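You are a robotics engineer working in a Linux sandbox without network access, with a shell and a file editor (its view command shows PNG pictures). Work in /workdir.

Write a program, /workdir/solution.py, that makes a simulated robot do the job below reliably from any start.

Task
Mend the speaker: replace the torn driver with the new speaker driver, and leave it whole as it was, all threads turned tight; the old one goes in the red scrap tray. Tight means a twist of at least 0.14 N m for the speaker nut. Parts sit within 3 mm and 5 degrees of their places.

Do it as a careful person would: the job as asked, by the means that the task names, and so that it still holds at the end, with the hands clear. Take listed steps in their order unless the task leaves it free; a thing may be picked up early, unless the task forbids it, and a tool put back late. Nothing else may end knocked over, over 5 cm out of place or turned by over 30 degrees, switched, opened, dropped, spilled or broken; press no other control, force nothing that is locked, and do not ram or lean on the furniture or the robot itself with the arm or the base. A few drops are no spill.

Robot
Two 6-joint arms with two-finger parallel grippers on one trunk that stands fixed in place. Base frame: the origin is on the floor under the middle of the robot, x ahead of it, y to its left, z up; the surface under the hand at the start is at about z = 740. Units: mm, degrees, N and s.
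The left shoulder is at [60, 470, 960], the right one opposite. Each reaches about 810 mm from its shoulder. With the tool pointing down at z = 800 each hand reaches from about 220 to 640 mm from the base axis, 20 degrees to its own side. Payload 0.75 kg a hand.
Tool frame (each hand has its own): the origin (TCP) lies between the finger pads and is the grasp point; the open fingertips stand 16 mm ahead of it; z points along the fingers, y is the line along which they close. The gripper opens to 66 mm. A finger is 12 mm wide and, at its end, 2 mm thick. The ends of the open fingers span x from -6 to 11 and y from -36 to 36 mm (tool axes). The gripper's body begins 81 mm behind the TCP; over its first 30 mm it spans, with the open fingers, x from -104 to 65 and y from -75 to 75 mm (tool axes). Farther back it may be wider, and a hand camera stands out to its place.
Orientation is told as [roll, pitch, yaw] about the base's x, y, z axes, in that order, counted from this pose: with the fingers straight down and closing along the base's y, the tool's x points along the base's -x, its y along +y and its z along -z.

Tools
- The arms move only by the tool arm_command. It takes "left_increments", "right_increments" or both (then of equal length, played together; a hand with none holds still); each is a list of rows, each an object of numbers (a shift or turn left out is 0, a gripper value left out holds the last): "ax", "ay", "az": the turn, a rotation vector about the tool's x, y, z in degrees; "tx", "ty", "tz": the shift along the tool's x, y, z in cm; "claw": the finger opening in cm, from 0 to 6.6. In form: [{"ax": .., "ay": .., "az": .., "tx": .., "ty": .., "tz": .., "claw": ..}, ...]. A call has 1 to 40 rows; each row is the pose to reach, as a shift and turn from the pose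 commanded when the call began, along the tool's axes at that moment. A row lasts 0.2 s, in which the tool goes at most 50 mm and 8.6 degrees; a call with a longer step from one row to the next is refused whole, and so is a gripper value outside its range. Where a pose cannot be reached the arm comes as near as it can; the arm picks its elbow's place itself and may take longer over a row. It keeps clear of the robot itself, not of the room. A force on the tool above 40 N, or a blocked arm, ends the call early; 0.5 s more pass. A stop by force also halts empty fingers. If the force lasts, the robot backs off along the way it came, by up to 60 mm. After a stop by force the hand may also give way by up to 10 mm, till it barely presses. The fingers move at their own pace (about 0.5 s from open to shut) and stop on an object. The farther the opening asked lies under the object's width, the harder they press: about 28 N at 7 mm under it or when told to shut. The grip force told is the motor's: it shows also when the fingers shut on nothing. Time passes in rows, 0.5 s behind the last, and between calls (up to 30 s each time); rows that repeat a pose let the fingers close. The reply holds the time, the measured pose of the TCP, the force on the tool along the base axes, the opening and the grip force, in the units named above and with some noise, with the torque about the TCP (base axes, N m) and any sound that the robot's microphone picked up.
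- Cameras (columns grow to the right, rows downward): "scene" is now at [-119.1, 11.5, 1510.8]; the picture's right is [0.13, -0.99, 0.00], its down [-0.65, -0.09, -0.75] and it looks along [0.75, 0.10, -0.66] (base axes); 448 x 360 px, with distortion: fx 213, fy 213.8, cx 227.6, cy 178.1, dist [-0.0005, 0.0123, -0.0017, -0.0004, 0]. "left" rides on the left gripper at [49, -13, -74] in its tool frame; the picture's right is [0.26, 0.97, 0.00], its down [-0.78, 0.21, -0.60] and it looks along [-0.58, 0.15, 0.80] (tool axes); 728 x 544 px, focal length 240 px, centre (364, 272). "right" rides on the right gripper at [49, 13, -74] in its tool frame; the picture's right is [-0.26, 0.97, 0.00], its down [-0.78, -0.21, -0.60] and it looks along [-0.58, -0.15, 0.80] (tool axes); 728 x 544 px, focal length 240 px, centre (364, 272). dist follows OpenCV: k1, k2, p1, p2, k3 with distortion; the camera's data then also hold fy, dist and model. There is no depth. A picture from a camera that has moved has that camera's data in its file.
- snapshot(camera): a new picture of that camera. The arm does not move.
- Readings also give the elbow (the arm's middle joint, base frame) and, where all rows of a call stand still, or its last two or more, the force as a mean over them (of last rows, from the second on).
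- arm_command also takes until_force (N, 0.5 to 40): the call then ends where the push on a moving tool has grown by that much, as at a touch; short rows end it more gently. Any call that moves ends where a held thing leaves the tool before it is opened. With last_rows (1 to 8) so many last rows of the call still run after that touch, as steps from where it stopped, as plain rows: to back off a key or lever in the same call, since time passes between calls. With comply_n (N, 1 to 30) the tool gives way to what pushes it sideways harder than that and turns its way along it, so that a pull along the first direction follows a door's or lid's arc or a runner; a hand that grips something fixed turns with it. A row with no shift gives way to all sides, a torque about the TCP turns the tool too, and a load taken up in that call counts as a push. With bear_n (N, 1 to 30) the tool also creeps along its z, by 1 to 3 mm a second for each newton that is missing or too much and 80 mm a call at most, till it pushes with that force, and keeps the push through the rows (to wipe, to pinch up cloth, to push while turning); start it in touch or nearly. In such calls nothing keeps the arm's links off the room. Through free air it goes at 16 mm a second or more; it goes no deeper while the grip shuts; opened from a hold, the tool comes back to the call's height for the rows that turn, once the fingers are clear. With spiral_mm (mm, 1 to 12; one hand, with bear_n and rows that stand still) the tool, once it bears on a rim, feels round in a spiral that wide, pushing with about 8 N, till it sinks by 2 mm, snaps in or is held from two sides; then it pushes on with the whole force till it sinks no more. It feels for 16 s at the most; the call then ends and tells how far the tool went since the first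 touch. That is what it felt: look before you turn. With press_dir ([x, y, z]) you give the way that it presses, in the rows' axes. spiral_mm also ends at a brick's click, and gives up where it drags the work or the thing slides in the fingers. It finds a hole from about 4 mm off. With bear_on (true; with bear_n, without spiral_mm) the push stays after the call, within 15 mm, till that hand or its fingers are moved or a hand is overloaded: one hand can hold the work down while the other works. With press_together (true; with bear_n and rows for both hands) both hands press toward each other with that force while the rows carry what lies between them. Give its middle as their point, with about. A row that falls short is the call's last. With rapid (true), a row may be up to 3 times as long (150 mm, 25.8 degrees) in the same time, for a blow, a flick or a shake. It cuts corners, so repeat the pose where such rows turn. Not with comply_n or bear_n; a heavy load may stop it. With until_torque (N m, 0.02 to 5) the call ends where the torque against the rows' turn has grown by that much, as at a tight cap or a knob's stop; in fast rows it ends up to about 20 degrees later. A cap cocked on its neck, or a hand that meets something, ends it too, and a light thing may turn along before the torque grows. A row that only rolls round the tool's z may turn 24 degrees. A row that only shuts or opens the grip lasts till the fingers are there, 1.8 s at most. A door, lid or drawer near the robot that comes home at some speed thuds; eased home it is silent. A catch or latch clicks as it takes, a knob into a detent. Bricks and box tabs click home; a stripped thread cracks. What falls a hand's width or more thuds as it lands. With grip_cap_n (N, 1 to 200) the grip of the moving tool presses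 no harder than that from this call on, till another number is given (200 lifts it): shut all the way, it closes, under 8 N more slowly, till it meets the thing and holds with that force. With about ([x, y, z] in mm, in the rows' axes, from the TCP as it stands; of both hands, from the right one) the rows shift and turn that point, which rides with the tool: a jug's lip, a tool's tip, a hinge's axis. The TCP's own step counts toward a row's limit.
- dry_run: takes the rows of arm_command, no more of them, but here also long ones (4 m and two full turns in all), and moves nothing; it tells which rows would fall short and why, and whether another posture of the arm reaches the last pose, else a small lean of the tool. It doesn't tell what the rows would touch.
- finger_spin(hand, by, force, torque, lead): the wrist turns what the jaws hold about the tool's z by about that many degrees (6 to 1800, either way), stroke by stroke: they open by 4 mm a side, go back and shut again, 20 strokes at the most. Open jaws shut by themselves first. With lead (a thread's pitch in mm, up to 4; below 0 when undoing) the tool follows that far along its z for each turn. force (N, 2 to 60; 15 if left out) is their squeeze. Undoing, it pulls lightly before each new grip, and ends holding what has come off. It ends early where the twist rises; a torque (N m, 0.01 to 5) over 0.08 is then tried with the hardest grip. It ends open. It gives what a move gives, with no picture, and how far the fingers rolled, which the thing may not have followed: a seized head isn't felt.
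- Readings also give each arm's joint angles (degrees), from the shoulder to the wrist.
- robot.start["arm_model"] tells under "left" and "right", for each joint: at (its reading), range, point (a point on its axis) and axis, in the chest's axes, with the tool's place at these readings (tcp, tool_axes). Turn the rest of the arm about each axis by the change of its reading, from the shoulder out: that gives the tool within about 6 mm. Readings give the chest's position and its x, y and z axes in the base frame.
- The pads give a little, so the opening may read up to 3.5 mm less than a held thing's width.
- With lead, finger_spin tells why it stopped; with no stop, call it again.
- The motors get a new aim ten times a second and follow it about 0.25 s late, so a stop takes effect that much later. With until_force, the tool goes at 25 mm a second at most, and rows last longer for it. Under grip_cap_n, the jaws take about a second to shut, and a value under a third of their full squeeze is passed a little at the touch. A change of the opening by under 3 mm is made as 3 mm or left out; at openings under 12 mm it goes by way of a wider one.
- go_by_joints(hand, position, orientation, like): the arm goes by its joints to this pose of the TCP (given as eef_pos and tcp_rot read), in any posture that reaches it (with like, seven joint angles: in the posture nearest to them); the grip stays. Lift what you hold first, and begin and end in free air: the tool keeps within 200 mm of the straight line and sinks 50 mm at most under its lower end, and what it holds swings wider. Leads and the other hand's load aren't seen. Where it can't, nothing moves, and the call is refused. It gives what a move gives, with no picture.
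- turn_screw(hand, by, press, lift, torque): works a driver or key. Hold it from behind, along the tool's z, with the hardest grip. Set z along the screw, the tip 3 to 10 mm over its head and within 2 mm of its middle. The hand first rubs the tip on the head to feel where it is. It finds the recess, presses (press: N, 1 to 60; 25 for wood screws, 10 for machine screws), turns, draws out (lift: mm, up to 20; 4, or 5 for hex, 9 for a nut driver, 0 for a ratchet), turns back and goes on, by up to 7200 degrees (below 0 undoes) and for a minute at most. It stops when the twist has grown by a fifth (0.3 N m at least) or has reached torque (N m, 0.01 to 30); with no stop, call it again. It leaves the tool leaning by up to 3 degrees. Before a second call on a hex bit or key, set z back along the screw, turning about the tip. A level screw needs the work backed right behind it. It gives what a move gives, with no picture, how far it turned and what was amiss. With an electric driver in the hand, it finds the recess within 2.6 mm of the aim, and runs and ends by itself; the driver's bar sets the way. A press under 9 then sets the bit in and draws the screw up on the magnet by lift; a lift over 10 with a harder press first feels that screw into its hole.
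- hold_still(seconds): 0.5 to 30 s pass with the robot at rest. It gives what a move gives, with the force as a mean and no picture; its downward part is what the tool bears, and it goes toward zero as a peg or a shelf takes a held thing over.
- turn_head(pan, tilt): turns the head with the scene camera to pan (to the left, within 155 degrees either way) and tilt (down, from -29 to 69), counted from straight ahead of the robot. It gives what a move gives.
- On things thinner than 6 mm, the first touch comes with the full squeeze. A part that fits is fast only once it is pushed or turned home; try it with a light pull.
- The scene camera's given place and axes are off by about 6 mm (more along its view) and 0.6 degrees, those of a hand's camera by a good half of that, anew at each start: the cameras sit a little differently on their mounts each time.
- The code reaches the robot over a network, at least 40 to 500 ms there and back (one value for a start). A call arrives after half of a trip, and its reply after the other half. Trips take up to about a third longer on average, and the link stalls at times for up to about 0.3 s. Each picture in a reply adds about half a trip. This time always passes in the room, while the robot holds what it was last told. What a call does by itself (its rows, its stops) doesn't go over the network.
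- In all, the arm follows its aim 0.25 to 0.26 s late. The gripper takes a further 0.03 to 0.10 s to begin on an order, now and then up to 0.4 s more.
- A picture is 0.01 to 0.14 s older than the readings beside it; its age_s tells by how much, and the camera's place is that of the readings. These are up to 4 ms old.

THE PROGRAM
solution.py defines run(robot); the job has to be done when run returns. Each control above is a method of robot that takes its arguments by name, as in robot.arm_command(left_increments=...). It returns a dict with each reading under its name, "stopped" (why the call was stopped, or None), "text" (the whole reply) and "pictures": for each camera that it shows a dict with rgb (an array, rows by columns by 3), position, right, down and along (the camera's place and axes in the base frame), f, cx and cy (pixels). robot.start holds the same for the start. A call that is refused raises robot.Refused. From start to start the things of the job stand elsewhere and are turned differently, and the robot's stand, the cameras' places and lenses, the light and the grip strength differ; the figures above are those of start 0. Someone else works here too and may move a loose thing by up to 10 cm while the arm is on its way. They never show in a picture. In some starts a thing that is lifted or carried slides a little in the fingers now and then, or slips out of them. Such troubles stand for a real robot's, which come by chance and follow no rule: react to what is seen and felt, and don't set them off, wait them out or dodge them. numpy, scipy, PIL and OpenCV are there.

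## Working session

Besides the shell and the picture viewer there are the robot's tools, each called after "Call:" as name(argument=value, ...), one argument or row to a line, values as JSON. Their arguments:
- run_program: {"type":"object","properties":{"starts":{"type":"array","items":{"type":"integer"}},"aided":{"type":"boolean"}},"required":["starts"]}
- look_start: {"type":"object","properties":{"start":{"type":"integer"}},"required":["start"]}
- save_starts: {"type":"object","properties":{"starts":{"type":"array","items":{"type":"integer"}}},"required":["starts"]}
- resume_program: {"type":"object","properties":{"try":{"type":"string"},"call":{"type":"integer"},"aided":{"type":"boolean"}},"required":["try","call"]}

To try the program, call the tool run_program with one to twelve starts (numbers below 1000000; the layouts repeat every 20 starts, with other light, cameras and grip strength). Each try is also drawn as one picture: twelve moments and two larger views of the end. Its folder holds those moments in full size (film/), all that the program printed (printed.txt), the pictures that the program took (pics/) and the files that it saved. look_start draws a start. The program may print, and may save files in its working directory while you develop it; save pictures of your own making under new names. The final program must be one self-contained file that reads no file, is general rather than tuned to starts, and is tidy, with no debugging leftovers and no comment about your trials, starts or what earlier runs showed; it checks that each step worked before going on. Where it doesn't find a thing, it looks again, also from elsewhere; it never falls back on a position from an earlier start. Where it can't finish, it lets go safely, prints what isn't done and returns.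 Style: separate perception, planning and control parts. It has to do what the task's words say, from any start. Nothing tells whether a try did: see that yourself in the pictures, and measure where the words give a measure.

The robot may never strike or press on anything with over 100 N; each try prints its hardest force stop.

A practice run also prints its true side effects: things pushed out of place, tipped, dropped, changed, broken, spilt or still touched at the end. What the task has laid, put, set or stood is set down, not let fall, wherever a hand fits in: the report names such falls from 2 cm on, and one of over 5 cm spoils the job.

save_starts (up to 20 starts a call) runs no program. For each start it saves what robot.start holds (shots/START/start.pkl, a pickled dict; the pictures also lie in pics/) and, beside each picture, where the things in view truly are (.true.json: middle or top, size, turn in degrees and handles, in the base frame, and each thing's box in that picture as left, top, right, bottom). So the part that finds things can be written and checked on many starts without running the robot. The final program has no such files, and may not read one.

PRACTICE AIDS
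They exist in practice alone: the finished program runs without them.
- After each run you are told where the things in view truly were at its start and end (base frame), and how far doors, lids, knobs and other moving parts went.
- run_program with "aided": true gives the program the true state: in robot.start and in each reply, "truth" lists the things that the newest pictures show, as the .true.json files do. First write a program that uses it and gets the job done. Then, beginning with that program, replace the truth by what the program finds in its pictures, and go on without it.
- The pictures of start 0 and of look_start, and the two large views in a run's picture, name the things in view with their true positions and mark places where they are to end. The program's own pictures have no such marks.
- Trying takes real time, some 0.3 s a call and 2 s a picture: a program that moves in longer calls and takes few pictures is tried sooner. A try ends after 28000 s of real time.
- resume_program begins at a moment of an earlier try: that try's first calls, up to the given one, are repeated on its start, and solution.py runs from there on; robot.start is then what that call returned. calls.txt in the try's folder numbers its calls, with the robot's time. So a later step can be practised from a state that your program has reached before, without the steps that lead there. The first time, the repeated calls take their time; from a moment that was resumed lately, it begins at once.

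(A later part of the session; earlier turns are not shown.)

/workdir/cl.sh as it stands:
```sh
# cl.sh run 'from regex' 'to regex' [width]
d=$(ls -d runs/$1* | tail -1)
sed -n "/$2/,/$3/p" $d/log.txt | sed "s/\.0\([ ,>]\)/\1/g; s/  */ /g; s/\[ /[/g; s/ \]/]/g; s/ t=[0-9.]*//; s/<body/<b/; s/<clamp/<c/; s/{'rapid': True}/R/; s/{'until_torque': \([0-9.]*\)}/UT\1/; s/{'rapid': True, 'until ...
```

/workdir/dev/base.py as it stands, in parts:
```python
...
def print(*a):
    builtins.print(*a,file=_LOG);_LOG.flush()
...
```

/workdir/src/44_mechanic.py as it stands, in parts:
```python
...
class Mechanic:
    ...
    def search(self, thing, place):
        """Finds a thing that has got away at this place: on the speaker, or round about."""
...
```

```bash
cd /workdir && sh cl.sh 036_start118 'STEP 12' 'SEE 78' 500 | sed 's/<c [^>]*>//; s/<driver[^>]*>//g; s/ lag=\[[^]]*\]//; s/ g=[0-9.]*//' | cut -c1-230 | sed -n '1,140p'
```

```text
==== STEP 12 screwing the second nut on and tight call 353 real 1704 cpu 57
 l #354 n=13 p=[256.4 157.6 841.6] q6=27 F=[0. -1.3 2.2] T=[0.05 0.04 -0.07] w=66 <b 331 90 789 y-90 t0>  <nut 332 20 826 y176 t0>
SEE 66 l nut n=28 share=0.89 shape 0 step [1.8 -1.3 -1.6 -0.3 -0. 0.] surprise 1
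 l #356 n=3 p=[254.8 156.1 789.5] q6=27 F=[1.5 -1. 2.] T=[0.06 0.02 -0.07] w=38.1 <b 331 90 789 y-90 t0>  <nut 249 164 756 y-105 t0> <nut 332 20 826 y176 t0>
SEE 67 l nut n=29 share=0.93 shape 0 step [-0.6 0.9 1.2 -0.1 0.1 0.1] surprise 2
 l #358 n=19 p=[254.1 157.2 790.3] q6=27 F=[-1.5 2.3 -0.3] T=[0. -0.08 0.05] w=38.1 <b 331 90 789 y-90 t0>  <nut 249 164 756 y-105 t0>
 l #359 n=19 p=[255.5 158. 787.1] q6=27 F=[0.9 -1.7 -1.2] T=[0.08 0. 0.01] w=38.1 <b 331 90 789 y-90 t0>  <nut 249 164 756 y-105 t0>
 l #360 n=23 p=[255.8 157.9 768.3] q6=27 F=[0.9 -1.8 -1.4] T=[0.05 0.09 0.] w=38.1 <b 331 90 789 y-90 t0>  <nut 249 164 756 y-105 t0>
 l #361 n=2 p=[255.3 158. 768.3] q6=27 F=[-0.4 0.5 -0.1] T=[-0.01 -0.09 0.04] w=20.5 <b 331 90 789 y-90 t0>  <nut 248 164 756 y-105 t0>
SEE 68 l nut n=23 share=0.87 held [1. 0. -0.2 -0. -0. 0.]
 l #363 n=23 p=[255.4 158. 782.2] q6=27 F=[-0.2 -1.1 -1.6] T=[0.07 0.02 0.04] w=20.5 <b 331 90 789 y-90 t0>  <nut 248 164 770 y-105 t0>
 l #364 n=27 p=[331.1 159.7 854.3] q6=140 F=[1. -0.4 1.7] T=[0.06 0.03 -0.1] w=20.5 <b 331 90 789 y-90 t0>  <nut 327 159 842 y17 t0>
 l #365 n=19 p=[329.3 160.5 853.5] q6=141 F=[-0.7 0.7 -1.6] T=[-0.09 0. 0.02] w=20.5 <b 331 90 789 y-90 t0>  <nut 325 160 841 y17 t1>
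SEE 69 l nut n=23 share=0.96 held [0. 0. -0.2 0. -0.1 0.]
SEE 70 l speaker n=56 share=0.96 shape 0 step [1. -0.1 -0.9 0.6 0.4 -2.2] surprise 2
 l #367 n=1 p=[333.3 160.6 852.5] q6=138 F=[-3.6 3.2 -1.1] T=[-0.04 0. 0.07] w=20.5 <b 331 90 789 y-90 t0>  <nut 329 161 840 y15 t1>
 l #368 n=19 p=[334.8 159.8 855.] q6=138 F=[-1.9 1. -0.5] T=[-0.08 0.02 -0.01] w=20.5 <b 331 90 789 y-90 t0>  <nut 330 160 842 y15 t1>
SEE 71 l nut n=23 share=0.91 held [0. -0. -0.1 0. -0. -0.]
SEE 72 l speaker n=55 share=0.96 shape 0 step [-0.6 0.6 0. 0.5 0.4 -0.] surprise 2
 l #370 n=19 p=[334.7 158.5 852.3] q6=138 F=[-0.9 1.1 -0.9] T=[-0.05 -0.02 0.03] w=20.5 <b 331 90 789 y-90 t0>  <nut 330 159 839 y15 t1>
 l #371 n=19 p=[335. 157.7 851.8] q6=138 F=[0.3 -0.7 -1.] T=[-0.06 -0.04 0.03] w=20.5 <b 331 90 789 y-90 t0>  <nut 330 158 839 y15 t1>
 l #372 n=20 p=[335.9 158.8 843.6] q6=138 F=[-0.9 0.1 -2.5] T=[-0.14 -0.23 0.] w=20.5 <b 331 90 789 y-90 t0>  <nut 331 160 831 y15 t0>
STAGE 4 [0. 0.] [0.1 1. 0.8 0.3 0.2 0.3] [-0.9 0.1 -2.5] true [0. -0. 5.] yaw 15 tilt 0 body [331, 90, 789.0] -90 0
 l #373 n=9 p=[336. 158.8 843.6] q6=138 F=[-0.1 0.2 6.5] T=[0.09 -0.05 0.01] w=20.5 <b 331 90 789 y-90 t0>  <nut 331 160 831 y15 t0>
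 l #374 n=16 p=[333.6 158. 843.4] q6=-134 F=[0.1 0.6 5.6] T=[-0.03 0.02 0.1] w=20.5 R <b 332 93 790 y-89 t3>  <nut 332 163 831 y103 t3>
 l #375 n=28 p=[334. 158.1 844.5] q6=-134 F=[-0.3 -0.2 -2.2] T=[0.02 0.02 -0.02] w=20.5 <b 332 93 790 y-91 t1>  <nut 333 163 832 y103 t1>
PULL 1.1 [-0.3 -0.2 -2.2]
 l #376 n=29 p=[336.7 157.8 847.2] q6=-134 F=[0. 0.3 -3.6] T=[0.07 0.05 -0.05] w=20.5 <b 333 94 791 y-92 t1>  <nut 336 162 834 y103 t1>
PULL 3.8 [0. 0.3 -3.6]
 l #377 n=21 p=[335.7 159.9 843.1] q6=-134 F=[-0.4 1.7 -3.3] T=[-0.06 -0.04 -0.05] w=20.5 <b 333 95 789 y-91 t0>  <nut 335 165 830 y103 t0>
 l #378 n=4 p=[335.5 160. 851.5] q6=-134 F=[1.9 -0.7 -2.1] T=[-0.04 -0.09 0.05] w=44.4 <b 333 95 789 y-91 t0>  <nut 335 165 830 y103 t0>
 l #379 n=28 p=[338.7 162.3 842.6] q6=134 F=[-0.3 1.1 -1.3] T=[-0.09 -0.06 -0.01] w=44.4 R <b 333 95 789 y-91 t0>  <nut 335 165 830 y103 t0>
 XERR [-0.5 -0.1 0.2]
 l #380 n=2 p=[339. 162.4 842.7] q6=134 F=[-0.2 -0.8 0.4] T=[0.04 0.01 0.02] w=20.5 <b 332 95 789 y-91 t0>  <nut 334 165 830 y103 t0>
 l #381 n=16 p=[337.2 161.8 842.4] q6=-134 F=[0.4 1. 2.1] T=[-0.16 0.02 0.16] w=20.5 RUT0.12 <b 333 97 790 y-91 t2>  <nut 335 167 830 y-166 t2>
 proud 3.8 twist 0.16
 l #382 n=4 p=[336.1 162.3 850.1] q6=-135 F=[0.4 0. -3.] T=[-0.05 -0.06 0.09] w=44.4 <b 331 97 789 y-91 t0>  <nut 332 167 830 y-166 t0>
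 l #383 n=28 p=[340.7 164.8 842.6] q6=134 F=[0.8 -1.2 -0.4] T=[0.04 0.04 0.] w=44.4 R <b 331 97 789 y-91 t0>  <nut 332 167 830 y-166 t0>
 XERR [0. 0.4 0.8]
 l #384 n=2 p=[340.4 164.7 842.3] q6=134 F=[0.2 -1.1 0.4] T=[0.04 -0.04 0.02] w=20.5 <b 333 97 790 y-91 t1>  <nut 335 167 830 y-166 t1>
 l #385 n=16 p=[338.5 163.7 841.4] q6=-134 F=[0.4 0.7 2.1] T=[0. -0.02 0.07] w=20.5 RUT0.12 <b 334 98 790 y-92 t1>  <nut 336 168 829 y-76 t1>
 proud 3.2 twist 0.07
 l #386 n=4 p=[338.7 164.5 848.8] q6=-135 F=[0.4 -0.3 -2.3] T=[-0.04 -0.07 -0.03] w=44.4 <b 333 98 789 y-92 t0>  <nut 335 168 829 y-76 t0>
 l #387 n=28 p=[342.3 166.2 840.1] q6=134 F=[2. -2. -0.4] T=[0.07 0.01 -0.02] w=44.4 R <b 333 98 789 y-92 t0>  <nut 335 168 829 y-76 t0>
 XERR [-0.4 0.7 -1.1]
 l #388 n=2 p=[341.8 166.1 840.1] q6=134 F=[0.2 -1. 0.] T=[0.05 -0.06 0.06] w=20.5 <b 334 98 790 y-92 t1>  <nut 337 168 829 y-76 t1>
 l #389 n=16 p=[339. 163.7 839.4] q6=-134 F=[1. 0.4 0.2] T=[0.04 -0.07 0.07] w=20.5 RUT0.12 <b 334 99 790 y-91 t1>  <nut 336 169 829 y15 t1>
 proud 2.6 twist 0.07
 l #390 n=4 p=[337.2 164.3 848.3] q6=-134 F=[-1. 0.6 -4.1] T=[-0.07 -0.01 0.03] w=44.4 <b 333 99 789 y-91 t0>  <nut 335 169 828 y15 t0>
 l #391 n=28 p=[343.3 166.1 841.4] q6=134 F=[2. -2.1 0.3] T=[0.05 0.03 0.] w=44.4 R <b 333 99 789 y-91 t0>  <nut 335 169 828 y15 t0>
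 XERR [-0.5 1.2 0.8]
 l #392 n=2 p=[342.5 166.4 841.2] q6=134 F=[0.7 -0.9 -0.8] T=[-0.06 -0.08 0.] w=20.5 <b 335 99 790 y-92 t1>  <nut 337 169 829 y14 t1>
 l #393 n=16 p=[339.6 163.6 840.3] q6=-135 F=[0.3 0.3 3.6] T=[0.05 -0.06 0.1] w=20.5 RUT0.12 <b 334 98 790 y-91 t1>  <nut 337 168 828 y104 t1>
 proud 2.01 twist 0.1
 l #394 n=4 p=[339.5 164.2 847.2] q6=-135 F=[0.6 -0.2 -3.3] T=[-0.05 -0.05 -0.04] w=44.4 <b 333 99 789 y-91 t0>  <nut 335 168 828 y104 t0>
 l #395 n=28 p=[341.9 166.3 840.8] q6=134 F=[-0.1 -0.2 0.6] T=[-0.02 -0.05 0.01] w=44.4 R <b 333 99 789 y-91 t0>  <nut 335 168 828 y104 t0>
 XERR [-0.3 -0.8 0.8]
 l #396 n=2 p=[341.8 166. 840.8] q6=134 F=[0.3 -1.2 1.8] T=[0.12 -0.04 0.02] w=20.5 <b 334 98 790 y-91 t1>  <nut 337 168 828 y105 t1>
 l #397 n=16 p=[339. 164. 839.9] q6=-134 F=[-0.2 1.2 6.8] T=[0.18 0.01 0.04] w=20.5 RUT0.12 <b 334 99 790 y-91 t1>  <nut 336 169 827 y-165 t1>
 proud 1.41 twist 0.04
 l #398 n=4 p=[339.3 164.1 848.5] q6=-134 F=[1.3 -1.4 -2.5] T=[-0.02 -0.07 0.] w=44.4 <b 333 99 789 y-91 t0>  <nut 335 169 827 y-165 t0>
 l #399 n=28 p=[342.2 167.9 838.5] q6=134 F=[1.9 -0.7 -1.1] T=[0.07 0.06 0.01] w=44.4 R <b 333 99 789 y-91 t0>  <nut 335 169 827 y-165 t0>
 XERR [0.9 0. -0.9]
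 l #400 n=2 p=[341.7 167.8 838.4] q6=134 F=[0.9 -2.2 0.] T=[0.03 -0.01 -0.01] w=20.5 <b 335 99 790 y-91 t1>  <nut 337 169 828 y-165 t1>
 l #401 n=16 p=[337.8 164.9 838.1] q6=-134 F=[-0.2 1.5 0.2] T=[-0.19 -0.08 0.1] w=20.5 RUT0.12 <b 334 100 790 y-91 t1>  <nut 336 170 827 y-75 t1>
 proud 0.81 twist 0.1
 l #402 n=4 p=[336.8 165. 845.7] q6=-134 F=[-0.1 1.4 -3.3] T=[-0.04 -0.06 -0.07] w=44.4 <b 333 100 789 y-91 t0>  <nut 335 170 827 y-75 t0>
 l #403 n=28 p=[340.5 167. 838.7] q6=134 F=[3. -3.7 -1.] T=[0.05 0.01 0.02] w=44.4 R <b 333 100 789 y-91 t0>  <nut 335 170 827 y-75 t0>
 XERR [-0.9 -0.4 -0.1]
 l #404 n=2 p=[340.2 167. 838.8] q6=135 F=[1.6 -2.3 -0.4] T=[0.03 -0.09 0.05] w=20.5 <b 334 100 789 y-91 t0>  <nut 335 170 827 y-75 t0>
 l #405 n=10 p=[339.6 162.5 838.] q6=-5 F=[-3. 4.3 3.1] T=[0.18 -0.05 0.02] w=20.5 RUT0.12 <b 333 99 789 y-90 t0>  <nut 333 169 826 y144 t0>
 proud 0.5 twist 0.03
 l #406 n=4 p=[339.8 162.5 846.8] q6=-5 F=[-0.6 -1. -3.2] T=[-0.02 -0.06 0.04] w=44.4 <b 332 99 789 y-90 t0>  <nut 333 169 826 y144 t0>
 l #407 n=22 p=[338.1 167.7 839.4] q6=135 F=[0.2 -0.2 -0.8] T=[-0.07 0.02 -0.05] w=44.4 R <b 332 99 789 y-90 t0>  <nut 333 169 826 y144 t0>
 XERR [-0.2 0.3 0.9]
 l #408 n=2 p=[337.9 167.7 839.1] q6=135 F=[3. -3.7 1.9] T=[0.09 -0.11 0.01] w=20.9 <b 333 99 789 y-90 t0>  <nut 333 169 826 y144 t0>
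 l #409 n=32 p=[337.9 161.7 838.8] q6=-40 F=[1.4 -1.7 -0.3] T=[0.11 0.05 -0.21] w=20.7 UT0.09 stopped in row 31 (left hand): the torque grew by the amount asked <b 332 100 789 y-90 t0>  <nut 333 170 826 y-33 t0>
 proud 0.11 twist -0.21
 l #410 n=6 p=[337.7 161.7 838.7] q6=-44 F=[0.2 -0.9 6.1] T=[0.13 -0.09 0.17] w=20.7 <b 332 100 789 y-90 t0>  <nut 333 170 826 y-37 t0>
 proud 0.1 twist 0.17
 l #411 n=6 p=[337.5 161.6 838.6] q6=-48 F=[-0.2 -1.7 6.3] T=[0.06 -0.04 0.22] w=20.9 <b 332 100 789 y-90 t0>  <nut 333 170 826 y-40 t0>
 proud 0.1 twist 0.22
 l #412 n=6 p=[337.4 161.5 838.5] q6=-52 F=[-1. 0.4 5.] T=[0.05 -0.03 0.26] w=20.9 <b 332 100 789 y-90 t0>  <nut 333 170 826 y-41 t0>
 proud 0.09 twist 0.26
 l #413 n=6 p=[337.2 161.3 838.4] q6=-55 F=[-0.7 -0.8 6.1] T=[0.05 -0.04 0.19] w=20.9 <b 332 100 789 y-90 t0>  <nut 333 170 826 y-41 t0>
 proud 0.08 twist 0.19
 l #414 n=6 p=[337. 161.2 838.3] q6=-59 F=[0.3 -1.1 4.] T=[0.04 -0.1 0.17] w=20.9 <b 332 100 789 y-90 t0>  <nut 333 170 826 y-42 t0>
 proud 0.07 twist 0.17
 l #415 n=6 p=[337. 161.6 838.4] q6=-63 F=[0.8 -1.8 4.5] T=[0.04 -0.04 0.15] w=20.7 <b 332 100 789 y-90 t0>  <nut 333 170 826 y-42 t0>
 proud 0.06 twist 0.15
 l #416 n=6 p=[336.9 161.7 838.4] q6=-67 F=[-0.2 -1.3 4.9] T=[0.03 -0.1 0.16] w=20.5 <b 333 100 789 y-90 t0>  <nut 333 170 826 y-42 t0>
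 proud 0.05 twist 0.16
 l #417 n=6 p=[336.7 161.7 838.3] q6=-71 F=[-0.1 -1. 4.1] T=[-0.02 -0.11 0.18] w=20.5 <b 333 100 789 y-90 t0>  <nut 333 170 826 y-42 t0>
 proud 0.05 twist 0.18
 l #418 n=6 p=[336.2 161.7 838.] q6=-75 F=[0.3 -1.4 4.] T=[0.01 -0.14 0.19] w=20.5 <b 333 100 789 y-90 t0>  <nut 333 170 826 y-44 t0>
 proud 0.04 twist 0.19
 l #419 n=6 p=[336.1 161.8 837.9] q6=-78 F=[-0.2 -0.9 4.1] T=[0.09 -0.1 0.25] w=20.5 <b 333 100 789 y-90 t0>  <nut 333 170 826 y-46 t0>
 proud 0.03 twist 0.25
 l #420 n=6 p=[335.9 161.8 837.8] q6=-82 F=[-0.9 0.2 1.9] T=[-0.07 -0.11 0.22] w=20.7 <b 333 100 789 y-91 t0>  <nut 333 170 826 y-47 t0>
 proud 0.02 twist 0.22
 l #421 n=6 p=[335.8 161.9 837.8] q6=-85 F=[-0.7 -0.6 5.] T=[-0.02 -0.14 0.26] w=20.9 <b 333 100 789 y-91 t0>  <nut 333 170 826 y-47 t0>
 proud 0.01 twist 0.26
 l #422 n=6 p=[335.4 161.9 837.8] q6=-89 F=[-0.3 -1. 3.7] T=[-0.07 -0.12 0.19] w=20.9 <b 333 100 789 y-91 t0>  <nut 333 170 826 y-47 t0>
 proud 0.01 twist 0.19
WRING 0.095 [0.08 0.13 0.17 0.1 0.08 0.06 0.07 0.09 0.1 0.16 0.13 0.17 0.1] 0.151
 l #423 n=4 p=[334.6 163.6 843.9] q6=-88 F=[0.5 -0.1 -2.3] T=[0.05 0. -0.04] w=43.8 <b 333 100 789 y-91 t0>  <nut 333 170 826 y-47 t0>
 l #424 n=26 p=[339.1 167.8 837.1] q6=134 F=[3.7 -2.5 1.7] T=[0.03 0.11 -0.07] w=44 R <b 333 100 789 y-91 t0>  <nut 333 170 826 y-47 t0>
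 XERR [0.8 1.4 -0.9]
 l #425 n=2 p=[339.9 167.9 837.8] q6=134 F=[0.9 -0.4 -1.3] T=[-0.03 -0.06 0.11] w=32.6 <b 330 100 791 y-91 t3>  <nut 329 170 827 y-48 t3>
 l #426 n=2 p=[340. 167.7 837.8] q6=135 F=[0.3 1.2 -0.2] T=[0.03 0.01 -0.04] w=37.6 <b 332 100 789 y-91 t0>  <nut 333 170 826 y-47 t0>
 l #427 n=4 p=[337.7 170.3 860.3] q6=135 F=[0.2 0.3 -3.7] T=[-0.03 -0.04 -0.02] w=37.6 <b 332 100 789 y-91 t0>  <nut 333 170 826 y-47 t0>
 l #428 n=1 p=[338.1 170.6 866.] q6=137 F=[0.8 0.4 -2.6] T=[-0.08 -0.04 -0.07] w=65.6 <b 332 100 789 y-91 t0>  <nut 333 170 826 y-47 t0>
SEE 73 l speaker n=75 share=0.84 shape 0 step [-2.7 -1.3 0.1 0.4 -0.1 -0.8] surprise 2
SEE 74 l nut n=28 share=0.82 part [3. 1.3 -2.7 11.2 -5.5 0.2]
TROUBLE the nut does not sit in its place 
 l #430 n=2 p=[338.3 169.4 866.8] q6=137 F=[-1.6 2. 0.] T=[0.04 0.04 -0.07] w=65.6 <b 332 100 789 y-91 t0>  <nut 333 170 826 y-47 t0>
 l #431 n=3 p=[336.9 170.7 895.4] q6=138 F=[0.4 -0.1 -2.5] T=[-0.02 -0.04 -0.09] w=65.6 <b 332 100 789 y-91 t0>  <nut 333 170 826 y-47 t0>
 l #432 n=23 p=[315.6 178.3 899.5] q6=15 F=[-3.6 3.2 -0.1] T=[-0.04 -0.06 0.05] w=65.6 <b 332 100 789 y-91 t0>  <nut 333 170 826 y-47 t0>
SEE 75 l speaker n=76 share=0.99 shape 0 step [0.9 0.2 1.9 -0.7 -1.2 0.3] surprise 9
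 l #434 n=3 p=[340.1 165.5 851.9] q6=13 F=[-4.7 3.4 0.8] T=[0.09 -0.01 0.05] w=37.6 <b 332 100 789 y-91 t0>  <nut 333 170 826 y-47 t0> <nut 331 30 826 y177 t0>
SEE 76 l speaker n=30 share=1.00 shape 0 step [0.1 1.2 0.5 -0.2 0.1 0.2] surprise 5
 l #436 n=19 p=[340.5 164.7 853.1] q6=13 F=[-0.4 0.7 -0.9] T=[0.06 -0.02 0.02] w=37.6 <b 332 100 789 y-91 t0>  <nut 333 170 826 y-47 t0>
 l #437 n=23 p=[341.6 163.8 836.3] q6=13 F=[0.8 0. 0.6] T=[-0.03 -0.05 0.03] w=37.4 <b 332 100 789 y-91 t0>  <nut 333 170 826 y-47 t0>
 l #438 n=19 p=[340.8 164. 836.3] q6=13 F=[3.3 -2.9 3.7] T=[-0.02 0.02 0.02] w=37.6 <b 332 100 789 y-91 t0>  <nut 333 170 826 y-47 t0>
 l #439 n=19 p=[339.9 164.4 836.1] q6=13 F=[-0.7 0. 4.3] T=[-0.01 0.09 -0.02] w=37.6 <b 332 100 789 y-91 t0>  <nut 333 170 826 y-47 t0>
 l #440 n=2 p=[339.4 164.1 836.9] q6=13 F=[0.2 -0.9 3.5] T=[0.09 -0.12 -0.03] w=20.5 <b 331 100 789 y-91 t0>  <nut 333 170 826 y-48 t0>
SEE 77 l nut n=24 share=0.83 held [-4.1 1. 0.8 -0.2 1. 0.]
 l #442 n=27 p=[337.6 169.1 854.2] q6=13 F=[-0.7 0.9 -5.9] T=[0.14 -0.12 -0.05] w=20.5 <b 326 109 800 y-90 t10>  <nut 331 175 843 y-47 t10>
 l #443 n=24 p=[336.4 169.5 852.3] q6=138 F=[5.3 -2.3 -3.8] T=[0.12 0.11 -0.09] w=20.5 <b 327 101 796 y-96 t5>  <nut 333 168 839 y43 t5>
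 l #444 n=20 p=[334.5 169.5 850.8] q6=138 F=[-0.6 3.1 -2.8] T=[0.01 -0.04 -0.05] w=20.5 <b 326 101 796 y-94 t5>  <nut 331 168 838 y44 t5>
SEE 78 l nut n=22 share=0.86 held [7.4 -0.9 -2.8 -0.4 -5.9 -0.1]
```

```bash
cd /workdir && cat > dev/drift.py <<'EOF'
import re,glob,sys,numpy as np
np.set_printoptions(precision=1,suppress=True,linewidth=200)
tot={}
for d in sorted(sum((glob.glob(f'/workdir/runs/{p}*') for p in sys.argv[1:]),[])):
    step=None;last=None;per={}
    for l in open(d+'/log.txt'):
        m=re.match(r'==== STEP (\d+)',l)
        if m: step=int(m.group(1));last=None
        m=re.search(r'<body ([-\d.]+) ([-\d.]+) ([-\d.]+) y([-\d.]+) t(\d+)',l)
        if not m or step not in(4,5,11,12,13) or not l.startswith('  l #'): continue
        x,y,z,a,t=map(float,m.groups());a=np.radians(a);u=np.array([np.cos(a),np.sin(a)]);u*=np.sign(u[1])
        p=np.array([x,y])+u*70*(-1 if step in(4,11,13) else 1)
        n=int(re.search(r' n=(\d+)',l).group(1));w=float(re.search(r' w=([\d.]+)',l).group(1))
        kind=('spin' if 'rapid' in l else 'grip' if n==2 else 'open' if n==4 else 'roll' if 'until_t' in l or n==6 else 'other') if w<30 or n==4 else 'free'
        if last is not None:
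            per.setdefault(step,{}).setdefault(kind,[]).append(p-last);tot.setdefault((step,kind),[]).append(p-last)
        last=p
    print(d[-12:],' '.join(f"{s}:{sum(np.sum(v,axis=0) for v in k.values())}" for s,k in per.items()))
for k in sorted(tot): v=np.array(tot[k]);print(k,len(v),v.mean(axis=0).round(2).tolist(),v.std(axis=0).round(2).tolist(),v.sum(axis=0))
EOF
python3 dev/drift.py 036 034
```

```text
/034_start60 4:[-15.  -4.] 5:[-0.2  7. ] 11:[-14.7  -5.8] 12:[-6.7  9.2] 13:[-5.4 -0.9]
/034_start63 4:[-4.2 -5. ] 5:[-1.2  0. ] 11:[-19.5  -3.2] 12:[-3.4  8.3] 13:[-3.2  0.2]
/034_start66 4:[-6.6 -3. ] 5:[-1.2  3.9] 11:[-15.7  -6.2] 12:[ 3.8 14.6] 13:[-27.4  -1.9]
/034_start69 4:[-5.8 -7. ] 5:[1.3 1.8] 11:[-24.8  -4.3] 12:[-4.4 10.3] 13:[-8.8  3.8]
/034_start70 4:[-0.9 -5.5] 5:[1.2 3.2] 11:[-15.7  -3.8] 12:[-4. 14.] 13:[  1.2 -18.6]
/034_start81 4:[-5.4 -2. ] 5:[-4.7  2. ] 11:[-13.2 -10. ] 12:[ 1.2 12. ] 13:[-6.4 -1.9]
/034_start82 4:[-0.2 -3.5] 5:[-1.  3.] 11:[-13.   -8.1] 12:[-2.9 12.3] 13:[-2.2 -2. ]
/034_start84 4:[-8.2  1. ] 5:[-1.2  3. ] 11:[-21.5  -0.6] 12:[-4.2  9.1] 13:[-6.6 -1.6]
/034_start85 4:[-17.   39.8]
/034_start87 4:[-5.6 -6. ] 5:[-4.4  4.9] 11:[-20.2  -8. ] 12:[-4.4 14.9] 13:[-12.3  -1. ]
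/034_start92 4:[-4. -3.] 5:[-2.2  2.1] 11:[-16.3  -7.2] 12:[1. 6.] 13:[-4.4  1.1]
/034_start93 4:[-0.9 -3.7] 5:[-2.6  5.6]
036_start105 4:[-4.  -2.1] 5:[-1.4  5.6] 11:[-16.2  -7.1] 12:[-3.4 18.7] 13:[-1. -1.]
036_start107 4:[-2.8 -1. ] 5:[-1.7  2.9] 11:[-21.3  -5.8] 12:[-9.8 12.4] 13:[-7.8 -0.6]
036_start108 4:[-5.8 -2. ] 5:[-3.4  1.9] 11:[-22.3  -2.9] 12:[-1.8 16.9] 13:[-13.1   2.8]
036_start110 4:[-1.9 -0.6] 5:[-1.4  2.7] 11:[-16.9 -10.1] 12:[-7.3  8.2] 13:[ 11.5 -12.2]
036_start111 4:[ 0.2 -3.9] 5:[-0.2  2.7] 11:[-7.8 -3.8] 12:[-21.   24.3]
036_start113 4:[ 0.5 -6.3] 5:[ 3.2 -2.8] 11:[-14.  -5.] 12:[1.8 3.7] 13:[-5.4 -1.5]
036_start114 4:[-2.6 -1.9] 5:[1. 0.] 11:[-10.7  -4.2] 12:[-5.5  6.1] 13:[-5.4 -0.6]
036_start115 
036_start116 4:[-1.9 -3.7] 5:[-1.2 -0.1] 11:[-20.6  -2.7] 12:[-1.4 16.4] 13:[-4.4  0.9]
036_start117 4:[-3.7 -4.7] 5:[-5.4  5.7] 11:[-10.6  -7.7] 12:[-5.2 12.8] 13:[-6.4 -1.3]
036_start118 4:[-1.3  0.2] 5:[1. 3.] 11:[-23.7  -6.1] 12:[ 5.4 11.4]
036_start119 4:[-2.7 -2.5] 5:[1. 3.] 11:[-30.7   1.7] 12:[77.8  2.8] 13:[-1.2 -0.9]
(4, 'free') 397 [0.0, 0.0] [0.0, 0.0] [0. 0.]
(4, 'grip') 260 [0.03, 0.1] [0.56, 0.76] [ 6.8 26. ]
(4, 'open') 276 [-0.05, -0.01] [0.24, 0.12] [-14.2  -4. ]
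(4, 'other') 136 [-0.07, 0.19] [0.55, 1.85] [-10.   25.8]
(4, 'roll') 4 [0.0, 0.0] [0.0, 0.0] [0. 0.]
(4, 'spin') 207 [-0.4, -0.38] [2.14, 0.86] [-82.4 -78.4]
(5, 'free') 341 [0.0, 0.0] [0.0, 0.0] [0. 0.]
(5, 'grip') 244 [0.02, -0.31] [0.38, 0.74] [  5.8 -75.4]
(5, 'open') 241 [-0.12, -0.0] [0.34, 0.11] [-30.  -1.]
(5, 'other') 129 [-0.01, -0.0] [0.11, 0.01] [-1.2 -0.1]
(5, 'roll') 5 [0.0, 0.0] [0.0, 0.0] [0. 0.]
(5, 'spin') 198 [0.0, 0.69] [1.6, 0.88] [  0.5 137.5]
(11, 'free') 263 [-0.04, -0.01] [0.24, 0.11] [-10.8  -2.8]
(11, 'grip') 168 [0.37, -0.05] [0.94, 0.28] [61.7 -8.7]
(11, 'open') 168 [-0.36, 0.01] [0.62, 0.22] [-61.    1.9]
(11, 'other') 263 [-0.31, -0.13] [1.15, 0.49] [-81.  -34.5]
(11, 'spin') 168 [-1.66, -0.4] [2.08, 1.03] [-278.3  -66.8]
(12, 'free') 425 [0.21, -0.02] [4.16, 0.4] [88.9 -7.9]
(12, 'grip') 227 [0.46, 0.03] [1.06, 0.8] [103.5   6.2]
(12, 'open') 226 [-0.2, -0.01] [0.44, 0.2] [-45.4  -2.7]
(12, 'other') 254 [-0.15, 0.14] [1.98, 1.41] [-38.9  34.4]
(12, 'roll') 587 [0.01, 0.11] [0.49, 0.38] [ 6.4 67.5]
(12, 'spin') 168 [-0.65, 0.88] [1.3, 1.16] [-108.9  147.1]
(13, 'free') 177 [0.16, -0.18] [1.45, 1.62] [ 27.6 -32.3]
(13, 'grip') 68 [-0.08, -0.01] [0.73, 0.45] [-5.6 -0.3]
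(13, 'open') 79 [0.04, -0.0] [0.26, 0.16] [ 3.4 -0.1]
(13, 'roll') 482 [-0.28, -0.01] [0.69, 0.21] [-134.4   -4.5]
```

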